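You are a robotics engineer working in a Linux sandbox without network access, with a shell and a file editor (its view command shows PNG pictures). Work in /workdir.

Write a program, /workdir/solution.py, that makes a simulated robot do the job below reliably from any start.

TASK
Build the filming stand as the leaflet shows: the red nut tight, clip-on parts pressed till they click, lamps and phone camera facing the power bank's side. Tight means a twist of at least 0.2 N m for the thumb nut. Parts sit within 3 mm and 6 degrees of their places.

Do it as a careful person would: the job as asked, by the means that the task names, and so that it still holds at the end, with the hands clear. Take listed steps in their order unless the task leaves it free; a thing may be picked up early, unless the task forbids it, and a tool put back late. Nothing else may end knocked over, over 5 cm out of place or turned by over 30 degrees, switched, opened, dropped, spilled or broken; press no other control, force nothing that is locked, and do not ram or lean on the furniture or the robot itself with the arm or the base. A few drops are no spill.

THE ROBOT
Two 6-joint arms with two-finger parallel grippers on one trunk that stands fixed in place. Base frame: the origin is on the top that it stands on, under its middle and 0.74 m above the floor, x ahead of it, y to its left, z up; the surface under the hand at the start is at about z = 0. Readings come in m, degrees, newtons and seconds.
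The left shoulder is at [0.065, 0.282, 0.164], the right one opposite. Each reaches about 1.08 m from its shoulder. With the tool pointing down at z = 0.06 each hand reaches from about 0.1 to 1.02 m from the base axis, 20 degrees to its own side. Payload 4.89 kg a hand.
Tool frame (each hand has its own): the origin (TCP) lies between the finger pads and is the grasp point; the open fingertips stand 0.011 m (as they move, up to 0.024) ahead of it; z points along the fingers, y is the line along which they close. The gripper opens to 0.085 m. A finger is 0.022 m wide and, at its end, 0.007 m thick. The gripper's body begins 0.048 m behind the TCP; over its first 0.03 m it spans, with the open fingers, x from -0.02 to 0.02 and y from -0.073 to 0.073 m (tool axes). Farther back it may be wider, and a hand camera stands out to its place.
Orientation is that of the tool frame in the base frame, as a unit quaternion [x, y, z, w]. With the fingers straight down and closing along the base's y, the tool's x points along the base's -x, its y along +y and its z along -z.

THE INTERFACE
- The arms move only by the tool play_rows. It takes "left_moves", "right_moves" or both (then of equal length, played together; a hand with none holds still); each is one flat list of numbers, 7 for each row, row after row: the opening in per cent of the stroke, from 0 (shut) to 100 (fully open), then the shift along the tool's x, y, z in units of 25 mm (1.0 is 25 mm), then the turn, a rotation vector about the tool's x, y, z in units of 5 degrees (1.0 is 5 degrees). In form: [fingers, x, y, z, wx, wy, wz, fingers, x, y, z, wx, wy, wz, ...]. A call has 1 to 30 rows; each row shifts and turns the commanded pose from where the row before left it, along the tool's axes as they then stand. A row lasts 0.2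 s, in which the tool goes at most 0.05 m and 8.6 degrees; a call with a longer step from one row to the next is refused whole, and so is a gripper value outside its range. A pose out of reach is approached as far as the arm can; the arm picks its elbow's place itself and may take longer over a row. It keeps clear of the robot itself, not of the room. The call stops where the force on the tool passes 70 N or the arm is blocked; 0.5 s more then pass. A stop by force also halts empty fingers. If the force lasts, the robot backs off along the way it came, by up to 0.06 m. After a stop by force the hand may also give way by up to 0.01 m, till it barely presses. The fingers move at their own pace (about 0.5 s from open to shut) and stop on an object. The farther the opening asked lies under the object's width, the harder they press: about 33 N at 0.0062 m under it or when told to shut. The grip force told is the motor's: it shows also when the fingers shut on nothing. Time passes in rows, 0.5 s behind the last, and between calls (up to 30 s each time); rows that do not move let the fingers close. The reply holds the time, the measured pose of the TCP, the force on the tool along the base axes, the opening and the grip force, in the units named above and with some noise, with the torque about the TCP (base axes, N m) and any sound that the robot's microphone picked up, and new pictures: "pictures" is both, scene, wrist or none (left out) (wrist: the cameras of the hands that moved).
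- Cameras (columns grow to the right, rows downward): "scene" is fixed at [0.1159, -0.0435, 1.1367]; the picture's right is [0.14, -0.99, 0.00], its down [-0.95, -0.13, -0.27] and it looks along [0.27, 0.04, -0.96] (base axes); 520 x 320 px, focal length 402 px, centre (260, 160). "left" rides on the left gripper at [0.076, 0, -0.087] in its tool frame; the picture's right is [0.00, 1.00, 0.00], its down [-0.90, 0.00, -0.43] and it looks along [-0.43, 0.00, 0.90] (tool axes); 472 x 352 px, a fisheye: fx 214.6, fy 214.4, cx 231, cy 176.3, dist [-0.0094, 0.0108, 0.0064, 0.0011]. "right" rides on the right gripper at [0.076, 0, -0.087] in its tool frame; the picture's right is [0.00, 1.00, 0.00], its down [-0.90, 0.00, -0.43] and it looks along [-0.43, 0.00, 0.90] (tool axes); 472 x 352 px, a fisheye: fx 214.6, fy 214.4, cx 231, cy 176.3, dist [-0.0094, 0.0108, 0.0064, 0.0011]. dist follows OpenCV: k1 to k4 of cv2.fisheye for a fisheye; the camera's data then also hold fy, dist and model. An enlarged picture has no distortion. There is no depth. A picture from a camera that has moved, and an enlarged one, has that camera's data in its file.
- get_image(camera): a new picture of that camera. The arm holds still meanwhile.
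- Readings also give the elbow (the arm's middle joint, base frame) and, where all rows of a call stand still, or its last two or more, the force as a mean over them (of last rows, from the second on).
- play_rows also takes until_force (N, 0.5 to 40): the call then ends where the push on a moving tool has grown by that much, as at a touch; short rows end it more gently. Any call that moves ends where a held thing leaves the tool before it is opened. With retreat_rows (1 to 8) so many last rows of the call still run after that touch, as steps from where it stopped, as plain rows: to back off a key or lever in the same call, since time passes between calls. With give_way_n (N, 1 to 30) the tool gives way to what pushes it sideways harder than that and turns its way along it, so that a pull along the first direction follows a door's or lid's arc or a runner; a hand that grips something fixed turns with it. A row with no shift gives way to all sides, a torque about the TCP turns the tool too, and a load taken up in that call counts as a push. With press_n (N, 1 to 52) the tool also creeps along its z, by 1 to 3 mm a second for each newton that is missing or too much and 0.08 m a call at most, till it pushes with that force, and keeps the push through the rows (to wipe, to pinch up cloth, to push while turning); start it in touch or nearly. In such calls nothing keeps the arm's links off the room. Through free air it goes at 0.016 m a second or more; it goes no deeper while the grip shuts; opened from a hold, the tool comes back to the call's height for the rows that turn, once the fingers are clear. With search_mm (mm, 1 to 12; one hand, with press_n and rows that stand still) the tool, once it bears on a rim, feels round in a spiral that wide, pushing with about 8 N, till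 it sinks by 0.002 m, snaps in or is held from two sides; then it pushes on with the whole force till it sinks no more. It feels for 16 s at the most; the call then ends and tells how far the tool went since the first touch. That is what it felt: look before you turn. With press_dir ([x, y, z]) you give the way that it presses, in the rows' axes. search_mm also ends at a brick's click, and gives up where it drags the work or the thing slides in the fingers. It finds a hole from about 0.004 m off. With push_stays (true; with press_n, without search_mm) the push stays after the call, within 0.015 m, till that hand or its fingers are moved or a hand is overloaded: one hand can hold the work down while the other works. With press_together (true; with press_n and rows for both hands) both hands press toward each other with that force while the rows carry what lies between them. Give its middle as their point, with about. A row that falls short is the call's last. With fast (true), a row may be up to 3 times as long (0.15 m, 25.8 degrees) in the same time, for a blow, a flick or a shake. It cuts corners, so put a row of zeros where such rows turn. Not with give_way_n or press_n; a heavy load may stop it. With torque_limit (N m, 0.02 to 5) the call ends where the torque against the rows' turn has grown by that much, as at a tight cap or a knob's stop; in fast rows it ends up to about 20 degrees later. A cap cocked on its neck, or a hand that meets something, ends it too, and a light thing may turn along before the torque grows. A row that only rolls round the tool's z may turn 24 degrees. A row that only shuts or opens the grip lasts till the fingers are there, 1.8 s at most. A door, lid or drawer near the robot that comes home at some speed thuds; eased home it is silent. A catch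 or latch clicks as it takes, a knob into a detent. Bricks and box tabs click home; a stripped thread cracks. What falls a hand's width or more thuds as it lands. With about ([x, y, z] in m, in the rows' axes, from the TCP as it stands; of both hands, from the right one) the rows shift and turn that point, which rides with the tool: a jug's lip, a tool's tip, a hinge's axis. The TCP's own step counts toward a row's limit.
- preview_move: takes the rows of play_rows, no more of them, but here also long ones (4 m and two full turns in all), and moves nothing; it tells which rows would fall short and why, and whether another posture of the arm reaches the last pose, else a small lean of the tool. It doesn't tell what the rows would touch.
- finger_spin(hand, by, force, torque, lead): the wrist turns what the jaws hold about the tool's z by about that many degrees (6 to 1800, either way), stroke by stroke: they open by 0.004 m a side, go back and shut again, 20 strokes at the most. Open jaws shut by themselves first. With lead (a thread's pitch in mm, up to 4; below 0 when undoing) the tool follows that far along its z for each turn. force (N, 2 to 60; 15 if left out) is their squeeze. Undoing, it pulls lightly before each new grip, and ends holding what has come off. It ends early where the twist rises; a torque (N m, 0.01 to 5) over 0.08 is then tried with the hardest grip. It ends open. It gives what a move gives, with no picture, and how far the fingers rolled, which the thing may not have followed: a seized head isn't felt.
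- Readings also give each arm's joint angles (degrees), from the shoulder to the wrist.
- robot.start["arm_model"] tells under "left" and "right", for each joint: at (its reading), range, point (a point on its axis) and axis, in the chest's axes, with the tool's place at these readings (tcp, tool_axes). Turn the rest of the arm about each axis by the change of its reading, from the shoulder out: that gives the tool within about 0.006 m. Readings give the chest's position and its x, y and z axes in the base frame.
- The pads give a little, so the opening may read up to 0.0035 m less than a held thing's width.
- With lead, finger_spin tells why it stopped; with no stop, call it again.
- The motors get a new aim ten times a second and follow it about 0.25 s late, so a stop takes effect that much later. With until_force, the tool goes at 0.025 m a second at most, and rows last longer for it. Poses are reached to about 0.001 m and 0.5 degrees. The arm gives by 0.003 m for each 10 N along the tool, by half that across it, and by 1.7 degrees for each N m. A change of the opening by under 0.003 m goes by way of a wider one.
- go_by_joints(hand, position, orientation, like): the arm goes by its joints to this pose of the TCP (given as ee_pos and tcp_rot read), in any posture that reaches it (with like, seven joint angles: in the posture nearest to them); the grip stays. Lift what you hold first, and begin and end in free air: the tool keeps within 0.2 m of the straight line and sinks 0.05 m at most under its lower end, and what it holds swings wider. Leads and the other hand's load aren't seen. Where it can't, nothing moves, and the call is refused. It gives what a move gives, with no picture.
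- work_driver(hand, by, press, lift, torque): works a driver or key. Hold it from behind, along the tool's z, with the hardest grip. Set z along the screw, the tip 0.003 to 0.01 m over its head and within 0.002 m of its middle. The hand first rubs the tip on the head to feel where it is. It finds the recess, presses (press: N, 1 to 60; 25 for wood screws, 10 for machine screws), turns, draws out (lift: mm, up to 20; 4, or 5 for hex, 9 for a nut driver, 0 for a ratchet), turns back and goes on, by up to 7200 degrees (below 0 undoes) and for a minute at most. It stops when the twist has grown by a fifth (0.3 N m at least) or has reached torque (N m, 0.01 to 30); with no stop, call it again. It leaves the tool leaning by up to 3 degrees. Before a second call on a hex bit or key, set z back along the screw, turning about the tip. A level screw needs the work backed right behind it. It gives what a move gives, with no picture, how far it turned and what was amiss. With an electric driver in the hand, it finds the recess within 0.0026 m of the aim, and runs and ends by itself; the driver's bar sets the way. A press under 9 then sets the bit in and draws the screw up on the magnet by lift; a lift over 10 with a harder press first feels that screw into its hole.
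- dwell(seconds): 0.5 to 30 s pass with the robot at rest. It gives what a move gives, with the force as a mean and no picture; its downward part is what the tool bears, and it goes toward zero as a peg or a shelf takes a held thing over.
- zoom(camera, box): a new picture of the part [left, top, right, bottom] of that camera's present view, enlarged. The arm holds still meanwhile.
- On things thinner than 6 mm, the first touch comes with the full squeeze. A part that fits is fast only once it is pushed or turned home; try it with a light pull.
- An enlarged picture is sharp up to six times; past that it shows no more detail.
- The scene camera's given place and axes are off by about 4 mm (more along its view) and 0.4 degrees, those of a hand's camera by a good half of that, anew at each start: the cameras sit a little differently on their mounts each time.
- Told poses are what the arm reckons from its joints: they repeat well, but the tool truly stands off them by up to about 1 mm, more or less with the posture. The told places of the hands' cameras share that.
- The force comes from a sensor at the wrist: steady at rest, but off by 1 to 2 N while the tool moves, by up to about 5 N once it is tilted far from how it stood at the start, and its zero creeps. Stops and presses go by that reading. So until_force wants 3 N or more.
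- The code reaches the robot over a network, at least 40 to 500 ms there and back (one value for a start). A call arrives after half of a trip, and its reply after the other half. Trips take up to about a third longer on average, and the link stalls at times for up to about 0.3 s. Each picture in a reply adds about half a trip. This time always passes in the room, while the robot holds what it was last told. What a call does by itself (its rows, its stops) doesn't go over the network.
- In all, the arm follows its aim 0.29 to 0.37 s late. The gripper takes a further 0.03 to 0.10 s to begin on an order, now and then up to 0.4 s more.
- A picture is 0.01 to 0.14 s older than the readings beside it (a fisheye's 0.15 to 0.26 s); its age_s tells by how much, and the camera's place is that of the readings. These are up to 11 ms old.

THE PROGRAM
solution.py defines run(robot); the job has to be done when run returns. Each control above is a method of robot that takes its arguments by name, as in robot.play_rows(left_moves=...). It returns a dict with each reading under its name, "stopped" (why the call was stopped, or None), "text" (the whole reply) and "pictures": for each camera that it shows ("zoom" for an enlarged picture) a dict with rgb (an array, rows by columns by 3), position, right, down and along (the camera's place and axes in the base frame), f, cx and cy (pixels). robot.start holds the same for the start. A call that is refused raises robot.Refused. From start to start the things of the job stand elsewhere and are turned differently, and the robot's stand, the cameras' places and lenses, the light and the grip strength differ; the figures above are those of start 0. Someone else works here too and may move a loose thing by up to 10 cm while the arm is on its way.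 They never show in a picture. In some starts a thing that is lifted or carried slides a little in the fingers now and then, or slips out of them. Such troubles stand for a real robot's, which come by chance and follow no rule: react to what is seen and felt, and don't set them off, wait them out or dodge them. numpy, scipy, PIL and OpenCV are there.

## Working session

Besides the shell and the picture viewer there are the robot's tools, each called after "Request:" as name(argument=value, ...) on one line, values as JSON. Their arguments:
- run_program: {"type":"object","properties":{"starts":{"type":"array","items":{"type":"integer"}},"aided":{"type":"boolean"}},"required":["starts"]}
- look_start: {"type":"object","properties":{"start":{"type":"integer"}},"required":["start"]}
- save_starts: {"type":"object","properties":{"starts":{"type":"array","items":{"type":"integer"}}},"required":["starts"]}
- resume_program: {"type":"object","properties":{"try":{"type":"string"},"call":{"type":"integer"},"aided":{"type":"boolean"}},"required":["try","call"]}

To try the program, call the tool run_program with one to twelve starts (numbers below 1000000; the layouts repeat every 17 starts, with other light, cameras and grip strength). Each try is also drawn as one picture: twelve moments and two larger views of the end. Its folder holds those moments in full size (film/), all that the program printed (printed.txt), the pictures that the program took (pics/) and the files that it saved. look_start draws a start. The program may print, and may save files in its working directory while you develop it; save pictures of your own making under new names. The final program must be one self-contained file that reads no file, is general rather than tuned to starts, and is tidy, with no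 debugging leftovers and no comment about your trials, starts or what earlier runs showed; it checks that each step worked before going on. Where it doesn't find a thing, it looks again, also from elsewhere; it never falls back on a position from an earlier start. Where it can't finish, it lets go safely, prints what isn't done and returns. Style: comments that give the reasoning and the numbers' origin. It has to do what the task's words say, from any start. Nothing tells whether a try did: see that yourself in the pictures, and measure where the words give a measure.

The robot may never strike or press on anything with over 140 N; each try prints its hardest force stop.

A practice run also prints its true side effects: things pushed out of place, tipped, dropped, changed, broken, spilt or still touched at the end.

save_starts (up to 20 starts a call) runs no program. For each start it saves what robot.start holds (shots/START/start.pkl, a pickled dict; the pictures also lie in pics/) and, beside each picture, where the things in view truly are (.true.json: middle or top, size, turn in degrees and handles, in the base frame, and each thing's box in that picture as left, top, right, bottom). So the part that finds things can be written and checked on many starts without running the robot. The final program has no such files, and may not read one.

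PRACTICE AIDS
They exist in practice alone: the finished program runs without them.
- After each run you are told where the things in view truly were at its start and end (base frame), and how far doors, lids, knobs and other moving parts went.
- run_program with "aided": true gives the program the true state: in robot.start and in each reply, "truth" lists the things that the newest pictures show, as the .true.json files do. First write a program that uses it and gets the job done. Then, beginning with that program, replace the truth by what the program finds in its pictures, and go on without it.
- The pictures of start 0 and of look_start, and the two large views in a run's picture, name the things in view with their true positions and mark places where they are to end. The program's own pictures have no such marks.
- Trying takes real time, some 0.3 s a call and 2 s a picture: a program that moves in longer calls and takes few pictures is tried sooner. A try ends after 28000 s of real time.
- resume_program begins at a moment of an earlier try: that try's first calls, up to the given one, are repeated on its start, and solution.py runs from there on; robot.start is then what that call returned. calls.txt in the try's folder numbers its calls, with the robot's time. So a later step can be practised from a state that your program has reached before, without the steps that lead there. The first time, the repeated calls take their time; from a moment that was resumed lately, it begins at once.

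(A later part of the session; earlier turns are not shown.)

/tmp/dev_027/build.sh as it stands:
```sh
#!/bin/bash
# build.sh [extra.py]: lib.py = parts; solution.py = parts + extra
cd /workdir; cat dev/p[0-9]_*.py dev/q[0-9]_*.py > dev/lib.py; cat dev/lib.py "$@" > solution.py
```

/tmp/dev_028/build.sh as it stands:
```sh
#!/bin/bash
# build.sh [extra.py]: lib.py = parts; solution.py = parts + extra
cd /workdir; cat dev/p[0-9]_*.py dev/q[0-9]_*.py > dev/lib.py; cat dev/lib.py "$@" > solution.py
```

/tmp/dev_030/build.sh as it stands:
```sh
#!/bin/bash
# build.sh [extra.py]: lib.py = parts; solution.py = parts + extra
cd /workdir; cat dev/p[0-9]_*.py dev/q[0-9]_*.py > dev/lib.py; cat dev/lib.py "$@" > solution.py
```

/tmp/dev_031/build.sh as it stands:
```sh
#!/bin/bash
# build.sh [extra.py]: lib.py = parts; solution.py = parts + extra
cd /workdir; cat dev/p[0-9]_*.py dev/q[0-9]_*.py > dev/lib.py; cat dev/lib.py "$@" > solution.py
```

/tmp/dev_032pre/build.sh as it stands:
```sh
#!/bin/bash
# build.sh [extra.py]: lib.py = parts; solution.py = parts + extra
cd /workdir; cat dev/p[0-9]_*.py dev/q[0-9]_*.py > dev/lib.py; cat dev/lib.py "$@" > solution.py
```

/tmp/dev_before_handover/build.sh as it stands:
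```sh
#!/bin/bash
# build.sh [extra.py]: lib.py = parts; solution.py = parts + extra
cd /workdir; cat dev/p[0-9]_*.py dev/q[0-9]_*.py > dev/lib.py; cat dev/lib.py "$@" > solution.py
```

```bash
cd /workdir; cat dev/p9_scout.py | head -c 20000
```

```text
# ----------------------------------------------------------------------------
# Looking for things and measuring them
# ----------------------------------------------------------------------------

FOUND = 0.24  # the merit from which a find counts: true ones get 0.3 to 0.8, look-alikes under 0.2
SHARP = 0.4   # the same for the support of a fit in a close-up
# Large things first, since what they hide and what they explain helps with the small ones
SEARCH_ORDER = ("leaflet", "foot", "bar", "block", "bar rest", "left lamp", "right lamp", "cradle", "microphone",
                "power bank", "nut", "windshield", "phone", "blue filter", "orange filter", "column")
# Six patches that cover the table, each small enough for one undistorted picture
TILES = [np.array([(x + a * 0.18, y + b * 0.2, 0.03) for a in (-1, 0, 1) for b in (-1, 0, 1)])
         for x in (0.19, 0.53) for y in (-0.37, 0, 0.37)]


def square(centre, half):
    """The part of the table within so much of a point."""
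    return (*np.maximum(centre[:2] - half, TABLE[:2]), *np.minimum(centre[:2] + half, TABLE[2:]))


def is_level(T):
    return abs(T[2, :3]).max() > np.cos(2 * DEG)


def surpassed(fit, rivals, margin):
    """The best of the rivals if its merit is higher by this margin, or else the fit itself."""
    best = max(rivals, key=lambda rival: rival.merit)
    return best if best.merit > fit.merit + margin else fit


class Scout:
    """Keeps the room's things where the hand cameras show them."""

    def __init__(self, room):
        self.room, self.eyes = room, Eyes(room)
        self.decoys = collections.defaultdict(list)  # for each thing, where it was wrongly taken to be

    @staticmethod
    def lookout(at):
        """A tool pose there whose camera faces the middle of the table."""
        return tool_down(at, 0, np.arctan2(0.38 - at[0], 0.55) - 10 * DEG)

    def overview(self, unsure):
        """Pictures of the table: by each hand of its own side, and by both of the whole.
        The unsure arms first look at their fingertips again, now against another background."""
        room, views = self.room, []
        homes = {arm: self.lookout(room.pose_by_base(arm, arm.q[0], 0.42, 0.44, 0)[:3, 3])
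                 for arm in room.arms.values()}
        for arm, home in homes.items():
            arm.go([raised(arm.T, max(0, 0.40 - arm.T[2, 3])), home])
            room.least_swing[arm] = min(room.least_swing[arm], arm.q[0] - 2 * DEG)
            if arm in unsure:
                self.eyes.calibrate(arm)
        for arm in homes:
            views += [self.eyes.close_up(arm.hand, tile, 0) for tile in TILES if tile[4, 1] * arm.linkage.base[1] >= 0]
        for arm, spot in zip(homes, ((0.28, 0.04, 0.42), (0.49, -0.02, 0.44))):
            if self.visit(arm, self.lookout(spot)):
                views += [self.eyes.close_up(arm.hand, tile, 0) for tile in TILES]
                self.visit(arm, homes[arm])
        return views

    def survey(self):
        room = self.room
        unsure = [arm for arm in room.arms.values() if not self.eyes.calibrate(arm)]
        views = self.overview(unsure)
        for name in SEARCH_ORDER:
            self.spot(room.things[name], views, self.whereabouts(room.things[name]))
        for name in ("column", "foot", "block", *STEPS):
            if room.things[name].missing:
                self.find(room.things[name])
            room.least_swing = {}
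        # The bar lies on its rest, and may hide nearly all of it.
        bar, rest = room.things["bar"], room.things["bar rest"]
        if rest.missing or shape_gap(rest.shape, rest.T, bar.points) > 0.008:
            room.shift(rest, flat(*bar.centre[:2], 0, yaw_of(bar.T)))

    def whereabouts(self, thing):
        """The area in which a thing is looked for first: the flat parts stand in the
        block, the bar's rest by the bar."""
        beside = self.room.things["bar" if thing.kind == "bar rest" else "block"]
        if beside.missing or thing.kind not in ("bar rest", *THIN):
            return TABLE
        return square(beside.centre, beside.shape.reach)

    def visit(self, arm, T):
        """Go to a place to look from, if there is a clear way."""
        if self.room.gap(arm, self.room.posture(arm, T), self.room.standing()) < TRAVEL_GAP:
            return False
        try:
            self.room.travel(arm, T)
        except NoWay:
            return False
        return True

    def spot(self, thing, views, area, fallen=False):
        """Search an area of these pictures for a thing that stands as it did at first
        or, if it may have fallen, anyhow."""
        if not views:
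            return False
        whole, others = self.room.whole(thing), self.room.around(*self.room.family(thing))
        ways = [RESTS.get(thing.kind, [np.eye(4)])] + [None] * fallen
        _, merit, T = max((locate(whole, views, others, area, rests, self.decoys[thing]) for rests in ways),
                          key=lambda find: find[0])
        # A round part that lies is gripped along its y, so that is set level.
        if thing.shape.round.all() and abs(T[2, 2]) < 0.9:
            T = T @ flat(0, 0, 0, np.arctan2(T[2, 1], T[2, 0]))
        if merit >= FOUND:
            self.room.shift(thing, T)
        return merit >= FOUND

    def circle(self, centre, half):
        """Pictures of all within so much of a point, from up to three sides."""
        patch = centre + half * np.array([(a, b, 0) for a in (-1, 0, 1) for b in (-1, 0, 1)])
        arms = sorted(self.room.arms.values(), key=lambda arm: (arm.load is not None, -centre[1] * arm.linkage.base[1]))
        views, heights = [], 0.1 + 0.8 * half + np.array([0, 0.07, 0.14])
        for side in (0, 120, -120):
            for arm, height, turn in itertools.product(arms, heights, (0, 40, -40)):
                if self.visit(arm, flat(*centre, (side + turn) * DEG) @ tool_down((-0.055, 0, height), 0, 15 * DEG)):
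                    views.append(self.eyes.close_up(arm.hand, patch, 0))
                    break
        return views

    def find(self, thing):
        """Look for a missing thing: about its last place first, then all over the table. What
        is found is looked at again from closer by, which tells how it lies and that it is no look-alike."""
        centres, fallen = [tile[4] for tile in TILES], thing.name in STEPS
        if thing.T is not None:
            last = np.array((*thing.centre[:2], 0.03))
            centres = [last] + sorted(centres, key=lambda centre: np.linalg.norm(centre - last))
        for centre in centres:
            views = self.circle(centre, 0.17)
            if self.spot(thing, views, square(centre, 0.24), fallen):
                views += self.circle(thing.centre, min(thing.shape.reach + 0.03, 0.15))
                if self.spot(thing, views, square(thing.centre, 0.02), fallen):
                    return self.review(thing, views)
                self.give_up(thing)
        raise Hopeless(f"the {thing.name} is nowhere to be seen")

    def give_up(self, thing):
        """Note that a thing isn't as it was taken to be."""
        thing.missing = True
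        self.decoys[thing].append(thing.centre)

    def review(self, cause, views):
        """A falling part may have knocked others near it aside; note where these pictures show them."""
        for thing in self.room.things.values():
            loose = thing.name in STEPS and not (thing.host or thing.missing or thing is cause)
            if loose and np.linalg.norm(thing.centre - cause.centre) < 0.15 + thing.shape.reach:
                fit = settle(thing, thing.T, views, self.room.around(thing), not is_level(thing.T))
                if fit.seen > 0.5 and fit.score * likeness(thing.shape, fit.T, views, self.room.around(thing)) < FOUND:
                    self.spot(thing, views, square(thing.centre, 0.12), fallen=True)

    def look(self, arm, thing, focus, *shifts):
        """Close-ups of a thing about a point of it, with room for these shifts: of a
        large one a wide and a narrow one."""
        distance = np.linalg.norm(thing.points - focus, axis=1)
        parts = [thing.points[distance < reach] for reach in ((0.13, 0.035) if thing.shape.reach > 0.09 else (0.13,))]
        return [self.eyes.close_up(arm.hand, np.vstack([points + shift for shift in (0, *shifts)])) for points in parts]

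    def fit(self, thing, views, start=None, **spans):
        """Fit a thing to pictures, within these spans of the start or else of
        its noted pose, along and about the level axes that lie along the thing."""
        start, searched = thing.T if start is None else start, 3
        if thing.shape.round.all() and abs(start[2, 2]) > 0.9:
            searched -= "rz" in list(spans)[:searched]
            spans.pop("rz", None)
        noted = self.room.things[thing.name]
        others = self.room.around(*([thing] if thing is noted else self.room.family(noted)))
        axes = pose(apply(start, thing.shape.centre), (0, 0, yaw_of(start)))
        return Fit(thing.shape, start, views, freedoms(axes, **spans), others, searched)

    def refit_base(self, thing, views):
        """Set right the pose of a thing or, if it is mounted, that of the bar or the foot with all
        that is on it, whose many edges rule out mix-ups. False if these pictures don't show it there."""
        base = self.room.base(thing)
        whole = self.room.whole(base)
        spans = dict(x=0.006, y=0.006, rz=min(0.006 / whole.shape.reach, 12 * DEG), z=0.0005)
        if base.kind == "bar":  # it may lie askew on its rest, and has some play on the column
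            spans.update(rz=4 * DEG, z=0.002, rx=3 * DEG, ry=1 * DEG)
        elif not is_level(base.T):
            spans.update(z=0.0015, rx=3 * DEG, ry=3 * DEG)
        fit = self.fit(whole, views, **spans)
        # The search may stick at a shadow's edge, or overlook a thin part's short
        # ends; so it is begun again round about.
        level = flat(0, 0, 0, yaw_of(base.T))[:3, :2]
        shifts = np.array([(0, 0), (2, 0), (-2, 0), (4, 0), (-4, 0), (0, 3), (0, -3)]) @ level.T
        again = [self.fit(whole, views, moved(base.T, shift * MM), **dict(spans, x=0.002, y=0.002)) for shift in shifts]
        fit = surpassed(fit, again + [self.fit(whole, views, fit.T, **spans)], 0.05)
        if base.name in STEPS and not base.host:  # From afar, one that has fallen looks much the same either way up.
            turned = [fit.T @ pose(whole.shape.centre, np.pi * axis) @ pose(-whole.shape.centre) for axis in np.eye(3)]
            fit = surpassed(fit, [self.fit(whole, views, T, **spans) for T in turned], 0.12)
        if fit.support >= SHARP:
            self.room.shift(base, fit.T)
        return fit.support >= SHARP

    def confirm(self, arm, thing, focus=None):
        """Set a standing thing's pose right by a close look; False if it isn't there."""
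        base = self.room.base(thing)
        views = self.look(arm, self.room.whole(base), thing.centre if focus is None else focus)
        if not self.refit_base(thing, views):
            return False
        if base is not thing:
            fit = self.fit(thing, views[-1:], x=0.0015, y=0.0015, rz=2 * DEG, z=0.0003)
            if fit.support >= SHARP:
                self.room.shift(thing, fit.T)
        return True

    def height_over_seat(self, thing, arm):
        """How far over its noted place a mounted part is seen, or None if it isn't seen there. A glance
        by the arm, if one is given, can only tell that all is well; else it is looked at from round about."""
        def measure(views, heights):
            self.refit_base(thing, views)
            fits = [self.fit(thing, views, start=raised(thing.T, height), z=0.002,
                             x=0.0015, y=0.0015, rx=2 * DEG, ry=2 * DEG, rz=2 * DEG)
                    for height in heights]
            fit = max(fits, key=lambda fit: fit.merit)
            off = apply(fit.T, thing.shape.centre) - thing.centre
            lined_up = np.hypot(*off[:2]) < 0.003 and apart(fit.T, thing.T)[1] < 5 * DEG
            return off[2] if fit.seen > 0.3 and fit.score > 0.5 and lined_up else None

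        height = measure(self.look(arm, thing, thing.centre), [0]) if arm else None
        if height is None or height > 1.5 * MM:
            views = self.circle(thing.centre, thing.shape.reach + 0.02)
            height = measure(views, np.arange(0, STEPS[thing.name].depth, 0.004)) if views else None
        return height

    def look_in_hand(self, arm):
        """Note how the held part sits; False if it can't be made out.

        One picture tells distance badly (1 to 2 mm). So the part is taken to have slid only along the line in which
        its weight pulls, by up to the pads' length, unless a hold that is off sideways or turned fits far better."""
        thing, others, pivot = arm.load, self.room.around(arm.load), arm.T[:3, 3]
        if thing.kind in THIN and arm.width < 0.01:  # It is seen edge on, which tells nothing; touch has to.
            return True
        axes = arm.T @ pose(turn=(0, np.arctan2(-arm.T[2, 0], 0.05 - arm.T[2, 2]), 0))
        down = axes[:3, 2]

        def best(starts, searched, **spans):
            fits = [Fit(thing.shape, T, views,
                        freedoms(moved(axes, apply(T, thing.shape.centre) - pivot), **spans), others, searched)
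                    for T in starts]
            return max(((fit.merit * min(1, fit.seen / 0.25), fit.T) for fit in fits), key=lambda pair: pair[0])

        # The narrower picture is the sharper one, and nearly always does. A true hold
        # gets 0.6 to 0.95, a false one under 0.6.
        for shifts in ((0, 0.015), (-0.03, 0.03)):
            views = self.look(arm, thing, thing.centre, *np.outer(shifts, down))
            slides = [moved(thing.T, slide * down) for slide in np.arange(shifts[0] - 0.01, 0.036, 0.005)]
            merit, T = best(slides, 1, z=0.003, x=0.5 * MM, y=0.4 * MM, ry=0.3 * DEG)
            if merit >= 0.6:
                break
        if merit < 0.72:
            turns = [pose(pivot, turn * DEG * axes[:3, 1]) @ pose(-pivot) @ thing.T for turn in (0, 20, -20, 45, -45)]
            free = best([T] + turns * (merit < 0.55), 4, x=0.008, z=0.008,
                        ry=12 * DEG, y=0.6 * MM, rx=0.5 * DEG, rz=0.5 * DEG)
            merit, T = free if free[0] > max(merit + 0.18, 0.6) else (merit, T)
        if merit >= 0.5:
            arm.hold, thing.T = inv(arm.T) @ T, T
        return merit >= 0.5
```

```bash
cd /workdir; dev/build.sh; python3 -m py_compile solution.py && cp solution.py /tmp/sol_032.py; rm -rf /tmp/dev_032; cp -r dev /tmp/dev_032; grep -c "truth\|pickle" solution.py
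```

```text
0
```

Request:
run_program(starts=[110,111,112,113,114,115,116,117])

```text
start 110: the program ran to its end; ended at 1435 s after 757 calls; force stops 0; side effects: none; picture: runs/032_start110/film.png
truly, at the start (base frame, m): cast foot middle [0.35, 0.049, 0.02], turned -81.0 degrees; power bank middle [0.122, 0.09, 0.011], turned -151.0 degrees; cross bar middle [0.506, -0.01, 0.022], turned -91.0 degrees; purple phone middle [0.443, 0.402, 0.043], turned -72.0 degrees; blue filter middle [0.373, 0.424, 0.044], turned -72.0 degrees; orange filter middle [0.398, 0.346, 0.044], turned -72.0 degrees; square column middle [0.488, 0.262, 0.074], turned 106.0 degrees; thumb nut middle [0.366, -0.376, 0.006], turned -26.0 degrees; phone cradle middle [0.27, 0.364, 0.016], turned 147.0 degrees; video lamp middle [0.299, -0.326, 0.033], turned -141.0 degrees; video lamp middle [0.512, -0.306, 0.033], turned 8.0 degrees; microphone middle [0.391, -0.163, 0.038], turned -1.0 degrees; foam windshield middle [0.232, -0.105, 0.02], turned 99.0 degrees; bar rest middle [0.506, -0.01, 0.006], turned -91.0 degrees; slotted block middle [0.425, 0.359, 0.014], turned -72.0 degrees; leaflet middle [0.688, 0.112, 0.133], turned -85.0 degrees
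truly, at the end (base frame, m): cast foot middle [0.349, 0.049, 0.02], turned -82.0 degrees; power bank middle [0.315, 0.043, 0.027], turned -81.0 degrees; cross bar middle [0.365, 0.052, 0.136], turned -84.0 degrees; purple phone middle [0.348, 0.05, 0.182], turned -84.0 degrees; blue filter middle [0.338, 0.172, 0.184], turned -83.0 degrees; orange filter middle [0.366, -0.071, 0.184], turned -84.0 degrees; square column middle [0.379, 0.054, 0.08], turned 98.0 degrees; thumb nut middle [0.379, 0.054, 0.14], turned 15.0 degrees; phone cradle middle [0.348, 0.05, 0.15], turned 96.0 degrees; video lamp middle [0.35, 0.173, 0.167], turned -83.0 degrees; video lamp middle [0.377, -0.069, 0.167], turned -84.0 degrees; microphone middle [0.387, -0.006, 0.172], turned -3.0 degrees; foam windshield middle [0.387, -0.006, 0.205], turned 99.0 degrees
The stand is built.

start 111: the program ran to its end; ended at 1354 s after 789 calls; force stops 0; side effects: none; picture: runs/032_start111/film.png
truly, at the start (base frame, m): cast foot middle [0.327, -0.038, 0.02], turned -154.0 degrees; power bank middle [0.632, 0.239, 0.011], turned -155.0 degrees; cross bar middle [0.493, -0.062, 0.022], turned -95.0 degrees; purple phone middle [0.437, 0.261, 0.043], turned -90.0 degrees; blue filter middle [0.377, 0.304, 0.044], turned -90.0 degrees; orange filter middle [0.377, 0.222, 0.044], turned -90.0 degrees; square column middle [0.188, 0.244, 0.064], turned -77.0 degrees; thumb nut middle [0.275, -0.284, 0.006], turned -179.0 degrees; phone cradle middle [0.201, 0.39, 0.016], turned 98.0 degrees; video lamp middle [0.352, -0.198, 0.033], turned 162.0 degrees; video lamp middle [0.507, -0.336, 0.033], turned -42.0 degrees; microphone middle [0.403, -0.34, 0.038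], turned 2.0 degrees; foam windshield middle [0.168, -0.011, 0.02], turned -4.0 degrees; leaflet middle [0.678, -0.116, 0.133], turned -86.0 degrees; bar rest middle [0.493, -0.062, 0.006], turned -95.0 degrees; slotted block middle [0.407, 0.226, 0.014], turned -90.0 degrees
truly, at the end (base frame, m): cast foot middle [0.327, -0.038, 0.02], turned -154.0 degrees; power bank middle [0.312, -0.005, 0.027], turned -155.0 degrees; cross bar middle [0.334, -0.053, 0.136], turned -155.0 degrees; purple phone middle [0.327, -0.037, 0.182], turned -155.0 degrees; blue filter middle [0.439, 0.012, 0.184], turned -154.0 degrees; orange filter middle [0.217, -0.093, 0.184], turned -155.0 degrees; square column middle [0.34, -0.065, 0.08], turned -154.0 degrees; thumb nut middle [0.34, -0.065, 0.14], turned -123.0 degrees; phone cradle middle [0.327, -0.037, 0.15], turned 25.0 degrees; video lamp middle [0.223, -0.104, 0.167], turned -155.0 degrees; video lamp middle [0.444, 0.0, 0.167], turned -154.0 degrees; microphone middle [0.286, -0.092, 0.172], turned 38.0 degrees; foam windshield middle [0.286, -0.092, 0.205], turned -42.0 degrees
Trying again: the fingers closed to 13 mm at the cradle.
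The stand is built.

start 112: the program ran to its end; ended at 1756 s after 938 calls; force stops 0; side effects: none; picture: runs/032_start112/film.png
truly, at the start (base frame, m): cast foot middle [0.223, -0.002, 0.02], turned -39.0 degrees; power bank middle [0.275, 0.489, 0.011], turned 52.0 degrees; cross bar middle [0.479, 0.016, 0.022], turned -87.0 degrees; purple phone middle [0.438, 0.366, 0.043], turned -94.0 degrees; blue filter middle [0.381, 0.413, 0.044], turned -94.0 degrees; orange filter middle [0.375, 0.331, 0.044], turned -94.0 degrees; square column middle [0.384, 0.056, 0.064], turned -47.0 degrees; thumb nut middle [0.466, -0.221, 0.006], turned 13.0 degrees; phone cradle middle [0.172, 0.307, 0.016], turned 2.0 degrees; video lamp middle [0.172, -0.199, 0.033], turned 106.0 degrees; video lamp middle [0.303, -0.229, 0.033], turned 52.0 degrees; microphone middle [0.125, -0.33, 0.038], turned -82.0 degrees; foam windshield middle [0.458, -0.307, 0.02], turned 101.0 degrees; leaflet middle [0.678, -0.014, 0.133], turned -78.0 degrees; bar rest middle [0.479, 0.016, 0.006], turned -87.0 degrees; slotted block middle [0.405, 0.333, 0.014], turned -94.0 degrees
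truly, at the end (base frame, m): cast foot middle [0.223, -0.002, 0.02], turned -39.0 degrees; power bank middle [0.2, -0.03, 0.027], turned -39.0 degrees; cross bar middle [0.233, 0.01, 0.136], turned -40.0 degrees; purple phone middle [0.222, -0.003, 0.182], turned -40.0 degrees; blue filter middle [0.13, 0.078, 0.184], turned 140.0 degrees; orange filter middle [0.318, -0.078, 0.184], turned 140.0 degrees; square column middle [0.242, 0.021, 0.08], turned -39.0 degrees; thumb nut middle [0.242, 0.021, 0.14], turned 37.0 degrees; phone cradle middle [0.222, -0.003, 0.15], turned -40.0 degrees; video lamp middle [0.326, -0.069, 0.167], turned -39.0 degrees; video lamp middle [0.138, 0.088, 0.167], turned -40.0 degrees; microphone middle [0.288, -0.017, 0.172], turned -29.0 degrees; foam windshield middle [0.288, -0.017, 0.205], turned 87.0 degrees
Trying again: the microphone slipped out of the fingers.
The stand is built.

start 113: the program ran to its end; ended at 1421 s after 754 calls; force stops 0; side effects: none; picture: runs/032_start113/film.png
truly, at the start (base frame, m): cast foot middle [0.294, -0.017, 0.02], turned 1.0 degrees; power bank middle [0.117, 0.285, 0.011], turned 43.0 degrees; cross bar middle [0.543, -0.213, 0.018], turned -90.0 degrees; purple phone middle [0.526, 0.177, 0.043], turned -104.0 degrees; blue filter middle [0.479, 0.233, 0.044], turned -104.0 degrees; orange filter middle [0.458, 0.154, 0.044], turned -104.0 degrees; square column middle [0.363, 0.088, 0.064], turned 88.0 degrees; thumb nut middle [0.367, -0.135, 0.006], turned 59.0 degrees; phone cradle middle [0.25, 0.121, 0.016], turned -140.0 degrees; video lamp middle [0.375, -0.198, 0.033], turned -16.0 degrees; video lamp middle [0.101, -0.258, 0.033],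 turned -29.0 degrees; microphone middle [0.232, -0.362, 0.038], turned 44.0 degrees; foam windshield middle [0.404, -0.361, 0.02], turned 24.0 degrees; slotted block middle [0.488, 0.15, 0.014], turned -104.0 degrees; leaflet middle [0.696, -0.111, 0.133], turned -89.0 degrees; bar rest middle [0.496, -0.101, 0.006], turned -91.0 degrees
truly, at the end (base frame, m): cast foot middle [0.294, -0.017, 0.02], turned 1.0 degrees; power bank middle [0.294, -0.053, 0.027], turned 1.0 degrees; cross bar middle [0.294, -0.001, 0.136], turned 1.0 degrees; purple phone middle [0.294, -0.018, 0.182], turned 1.0 degrees; blue filter middle [0.172, -0.017, 0.184], turned -179.0 degrees; orange filter middle [0.416, -0.014, 0.184], turned -179.0 degrees; square column middle [0.293, 0.013, 0.08], turned 91.0 degrees; thumb nut middle [0.293, 0.013, 0.14], turned 59.0 degrees; phone cradle middle [0.294, -0.018, 0.15], turned -179.0 degrees; video lamp middle [0.172, -0.004, 0.167], turned 1.0 degrees; video lamp middle [0.416, -0.001, 0.167], turned 1.0 degrees; microphone middle [0.353, 0.014, 0.172], turned 92.0 degrees; foam windshield middle [0.353, 0.014, 0.205], turned 79.0 degrees
The stand is built.

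start 114: the program ran to its end; ended at 1689 s after 911 calls; force stops 0; side effects: none; picture: runs/032_start114/film.png
truly, at the start (base frame, m): cast foot middle [0.221, 0.056, 0.02], turned -174.0 degrees; power bank middle [0.184, 0.256, 0.011], turned 11.0 degrees; cross bar middle [0.505, -0.032, 0.02], turned -84.0 degrees; purple phone middle [0.396, 0.32, 0.043], turned -89.0 degrees; blue filter middle [0.335, 0.362, 0.044], turned -89.0 degrees; orange filter middle [0.336, 0.28, 0.044], turned -89.0 degrees; square column middle [0.161, 0.346, 0.064], turned -147.0 degrees; thumb nut middle [0.092, -0.06, 0.006], turned -56.0 degrees; phone cradle middle [0.382, 0.098, 0.016], turned 164.0 degrees; video lamp middle [0.493, -0.438, 0.033], turned 82.0 degrees; video lamp middle [0.193, -0.27, 0.033], turned 48.0 degrees; microphone middle [0.313, -0.235, 0.038], turned -151.0 degrees; foam windshield middle [0.158, -0.129, 0.02], turned 13.0 degrees; leaflet middle [0.669, -0.019, 0.133], turned -92.0 degrees; slotted block middle [0.366, 0.285, 0.014], turned -89.0 degrees; bar rest middle [0.462, -0.046, 0.006], turned -87.0 degrees
truly, at the end (base frame, m): cast foot middle [0.221, 0.056, 0.02], turned -174.0 degrees; power bank middle [0.217, 0.092, 0.027], turned 6.0 degrees; cross bar middle [0.222, 0.04, 0.136], turned -173.0 degrees; purple phone middle [0.221, 0.057, 0.182], turned -173.0 degrees; blue filter middle [0.341, 0.067, 0.184], turned -174.0 degrees; orange filter middle [0.099, 0.039, 0.184], turned -173.0 degrees; square column middle [0.224, 0.026, 0.08], turned -84.0 degrees; thumb nut middle [0.224, 0.026, 0.14], turned -36.0 degrees; phone cradle middle [0.22, 0.057, 0.15], turned -173.0 degrees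; video lamp middle [0.343, 0.055, 0.167], turned -174.0 degrees; video lamp middle [0.101, 0.027, 0.167], turned -174.0 degrees; microphone middle [0.164, 0.018, 0.172], turned -94.0 degrees; foam windshield middle [0.164, 0.018, 0.205], turned -6.0 degrees
Trying again: the column slipped out of the fingers.
The stand is built.

start 115: the program ran to its end; ended at 384 s after 200 calls; force stops 0; side effects: none; picture: runs/032_start115/film.png
truly, at the start (base frame, m): cast foot middle [0.151, 0.159, 0.02], turned 76.0 degrees; power bank middle [0.549, 0.224, 0.011], turned 140.0 degrees; cross bar middle [0.534, -0.094, 0.022], turned -95.0 degrees; purple phone middle [0.365, 0.198, 0.043], turned -97.0 degrees; blue filter middle [0.31, 0.248, 0.044], turned -97.0 degrees; orange filter middle [0.301, 0.166, 0.044], turned -97.0 degrees; square column middle [0.431, 0.383, 0.064], turned 100.0 degrees; thumb nut middle [0.389, 0.008, 0.006], turned 91.0 degrees; phone cradle middle [0.358, -0.063, 0.016], turned -20.0 degrees; video lamp middle [0.4, -0.319, 0.033], turned 11.0 degrees; video lamp middle [0.253, -0.089, 0.033], turned 71.0 degrees; microphone middle [0.45, -0.217, 0.038], turned -159.0 degrees; foam windshield middle [0.263, -0.167, 0.02], turned 72.0 degrees; leaflet middle [0.707, -0.051, 0.133], turned -89.0 degrees; bar rest middle [0.501, -0.081, 0.006], turned -87.0 degrees; slotted block middle [0.331, 0.167, 0.014], turned -97.0 degrees
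truly, at the end (base frame, m): cast foot middle [0.151, 0.16, 0.02], turned 76.0 degrees; power bank middle [0.185, 0.15, 0.027], turned 76.0 degrees; cross bar middle [0.656, -0.314, 0.009], turned -51.0 degrees; purple phone middle [0.365, 0.198, 0.043], turned -97.0 degrees; blue filter middle [0.31, 0.248, 0.044], turned -97.0 degrees; orange filter middle [0.301, 0.166, 0.044], turned -97.0 degrees; square column middle [0.122, 0.167, 0.08], turned 76.0 degrees; thumb nut middle [0.389, 0.008, 0.006], turned 91.0 degrees; phone cradle middle [0.348, -0.056, 0.016], turned -21.0 degrees; video lamp middle [0.4, -0.319, 0.033], turned 11.0 degrees; video lamp middle [0.253, -0.089, 0.033], turned 71.0 degrees; microphone middle [0.45, -0.217, 0.038], turned -159.0 degrees; foam windshield middle [0.263, -0.167, 0.02], turned 72.0 degrees
Trying again: the bar slipped out of the fingers.
Not done: no hand can get at the bar; the bar isn't mounted; the nut isn't mounted; the cradle isn't mounted; the microphone isn't mounted; the left lamp isn't mounted; the right lamp isn't mounted; the windshield isn't mounted; the blue filter isn't mounted; the orange filter isn't mounted; the phone isn't mounted.

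start 116: the program ran to its end; ended at 1313 s after 758 calls; force stops 0; side effects: none; picture: runs/032_start116/film.png
truly, at the start (base frame, m): cast foot middle [0.346, 0.119, 0.02], turned -81.0 degrees; power bank middle [0.495, 0.441, 0.011], turned -164.0 degrees; cross bar middle [0.517, 0.126, 0.022], turned -88.0 degrees; purple phone middle [0.378, 0.448, 0.043], turned -92.0 degrees; blue filter middle [0.319, 0.493, 0.044], turned -92.0 degrees; orange filter middle [0.317, 0.411, 0.044], turned -92.0 degrees; square column middle [0.291, -0.023, 0.064], turned -24.0 degrees; thumb nut middle [0.226, 0.052, 0.006], turned -36.0 degrees; phone cradle middle [0.175, 0.187, 0.016], turned 33.0 degrees; video lamp middle [0.211, -0.078, 0.033], turned -48.0 degrees; video lamp middle [0.299, -0.136, 0.033], turned -4.0 degrees; microphone middle [0.223, -0.2, 0.038], turned 171.0 degrees; foam windshield middle [0.186, -0.315, 0.02], turned 20.0 degrees; leaflet middle [0.691, 0.04, 0.133], turned -97.0 degrees; slotted block middle [0.347, 0.414, 0.014], turned -92.0 degrees; bar rest middle [0.506, 0.04, 0.006], turned -88.0 degrees
truly, at the end (base frame, m): cast foot middle [0.346, 0.119, 0.02], turned -81.0 degrees; power bank middle [0.311, 0.113, 0.027], turned 99.0 degrees; cross bar middle [0.362, 0.122, 0.136], turned -81.0 degrees; purple phone middle [0.346, 0.118, 0.182], turned -81.0 degrees; blue filter middle [0.329, 0.24, 0.184], turned -81.0 degrees; orange filter middle [0.369, 0.0, 0.184], turned 99.0 degrees; square column middle [0.376, 0.124, 0.08], turned 9.0 degrees; thumb nut middle [0.376, 0.124, 0.14], turned -8.0 degrees; phone cradle middle [0.345, 0.119, 0.15], turned 99.0 degrees; video lamp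 middle [0.381, 0.001, 0.167], turned -81.0 degrees; video lamp middle [0.341, 0.242, 0.167], turned -81.0 degrees; microphone middle [0.387, 0.065, 0.172], turned -166.0 degrees; foam windshield middle [0.387, 0.065, 0.205], turned 54.0 degrees
Trying again: the blue filter is no longer where it was.
The stand is built.

start 117: the program ran to its end; ended at 1271 s after 748 calls; force stops 0; side effects: none; picture: runs/032_start117/film.png
truly, at the start (base frame, m): cast foot middle [0.231, 0.085, 0.02], turned 83.0 degrees; power bank middle [0.324, 0.336, 0.011], turned 94.0 degrees; cross bar middle [0.564, -0.091, 0.019], turned -89.0 degrees; purple phone middle [0.463, 0.362, 0.043], turned -88.0 degrees; blue filter middle [0.401, 0.403, 0.044], turned -88.0 degrees; orange filter middle [0.404, 0.321, 0.044], turned -88.0 degrees; square column middle [0.216, 0.367, 0.064], turned -48.0 degrees; thumb nut middle [0.348, -0.114, 0.006], turned 161.0 degrees; phone cradle middle [0.308, 0.477, 0.016], turned -129.0 degrees; video lamp middle [0.45, -0.212, 0.033], turned -97.0 degrees; video lamp middle [0.217, -0.122, 0.033], turned -170.0 degrees; microphone middle [0.328, -0.205, 0.038], turned 96.0 degrees; foam windshield middle [0.51, -0.384, 0.02], turned -106.0 degrees; slotted block middle [0.434, 0.326, 0.014], turned -88.0 degrees; leaflet middle [0.719, -0.021, 0.133], turned -88.0 degrees; bar rest middle [0.561, 0.054, 0.006], turned -89.0 degrees
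truly, at the end (base frame, m): cast foot middle [0.23, 0.085, 0.02], turned 83.0 degrees; power bank middle [0.267, 0.081, 0.027], turned 83.0 degrees; cross bar middle [0.215, 0.087, 0.136], turned 83.0 degrees; purple phone middle [0.232, 0.085, 0.182], turned 83.0 degrees; blue filter middle [0.213, -0.036, 0.184], turned -97.0 degrees; orange filter middle [0.244, 0.206, 0.184], turned -97.0 degrees; square column middle [0.201, 0.088, 0.08], turned -7.0 degrees; thumb nut middle [0.201, 0.088, 0.14], turned 164.0 degrees; phone cradle middle [0.232, 0.085, 0.15], turned -97.0 degrees; video lamp middle [0.232, 0.208, 0.167], turned 83.0 degrees; video lamp middle [0.201, -0.034, 0.167], turned 83.0 degrees; microphone middle [0.208, 0.148, 0.172], turned 145.0 degrees; foam windshield middle [0.208, 0.148, 0.205], turned -49.0 degrees
Trying again: the orange filter stands otherwise than was planned for.
The stand is built.
```

```bash
cd /workdir; ls runs/032_start115 runs/032_start115/film | head -c 1500; ls runs/032_start115/pics | wc -l; tail -n 75 runs/032_start115/calls.txt | cut -c1-220 | head -c 14000
```

```text
runs/032_start115:
calls.txt
film
film.png
pics
printed.txt
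solution.py

runs/032_start115/film:
00_0s.png
01_24s.png
02_67s.png
03_87s.png
04_109s.png
05_128s.png
06_161s.png
07_198s.png
08_233s.png
09_274s.png
10_323s.png
11_384s.png
90
126 221.0 s play_rows
127 225.5 s play_rows
128 226.6 s play_rows
129 230.0 s play_rows
130 231.1 s play_rows
131 232.8 s play_rows
132 234.5 s play_rows
133 236.2 s play_rows
134 237.9 s play_rows
135 239.4 s play_rows
136 240.7 s play_rows
137 242.9 s play_rows
138 244.0 s play_rows
139 244.3 s zoom
140 246.9 s play_rows
141 247.2 s preview_move
142 252.5 s play_rows
143 253.6 s play_rows
144 253.8 s preview_move
145 258.7 s play_rows
146 259.8 s play_rows
147 260.0 s zoom
148 260.4 s zoom
149 263.2 s play_rows
150 264.3 s play_rows
151 267.2 s play_rows
152 268.3 s play_rows
153 269.6 s play_rows
154 270.7 s play_rows
155 271.7 s play_rows
156 274.4 s play_rows
157 275.5 s play_rows
158 275.8 s preview_move
159 276.0 s preview_move
160 276.2 s preview_move
161 278.8 s preview_move
162 285.7 s play_rows
163 289.0 s play_rows
164 290.1 s play_rows
165 292.1 s preview_move
166 292.4 s preview_move
167 295.9 s play_rows
168 297.8 s play_rows
169 298.1 s preview_move
170 302.8 s play_rows
171 303.9 s play_rows
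172 304.1 s zoom
173 304.4 s preview_move
174 310.3 s play_rows
175 311.4 s play_rows
176 311.6 s zoom
177 312.0 s preview_move
178 318.9 s play_rows
179 322.6 s play_rows
180 323.7 s play_rows
181 323.9 s zoom
182 333.4 s preview_move
183 339.4 s play_rows
184 340.5 s play_rows
185 340.8 s zoom
186 341.1 s preview_move
187 346.0 s play_rows
188 347.1 s play_rows
189 347.3 s zoom
190 347.7 s preview_move
191 354.6 s play_rows
192 356.1 s play_rows
193 357.2 s play_rows
194 357.4 s zoom
195 372.3 s preview_move
196 376.9 s play_rows
197 378.0 s play_rows
198 378.3 s preview_move
199 382.6 s play_rows
200 383.7 s play_rows
```

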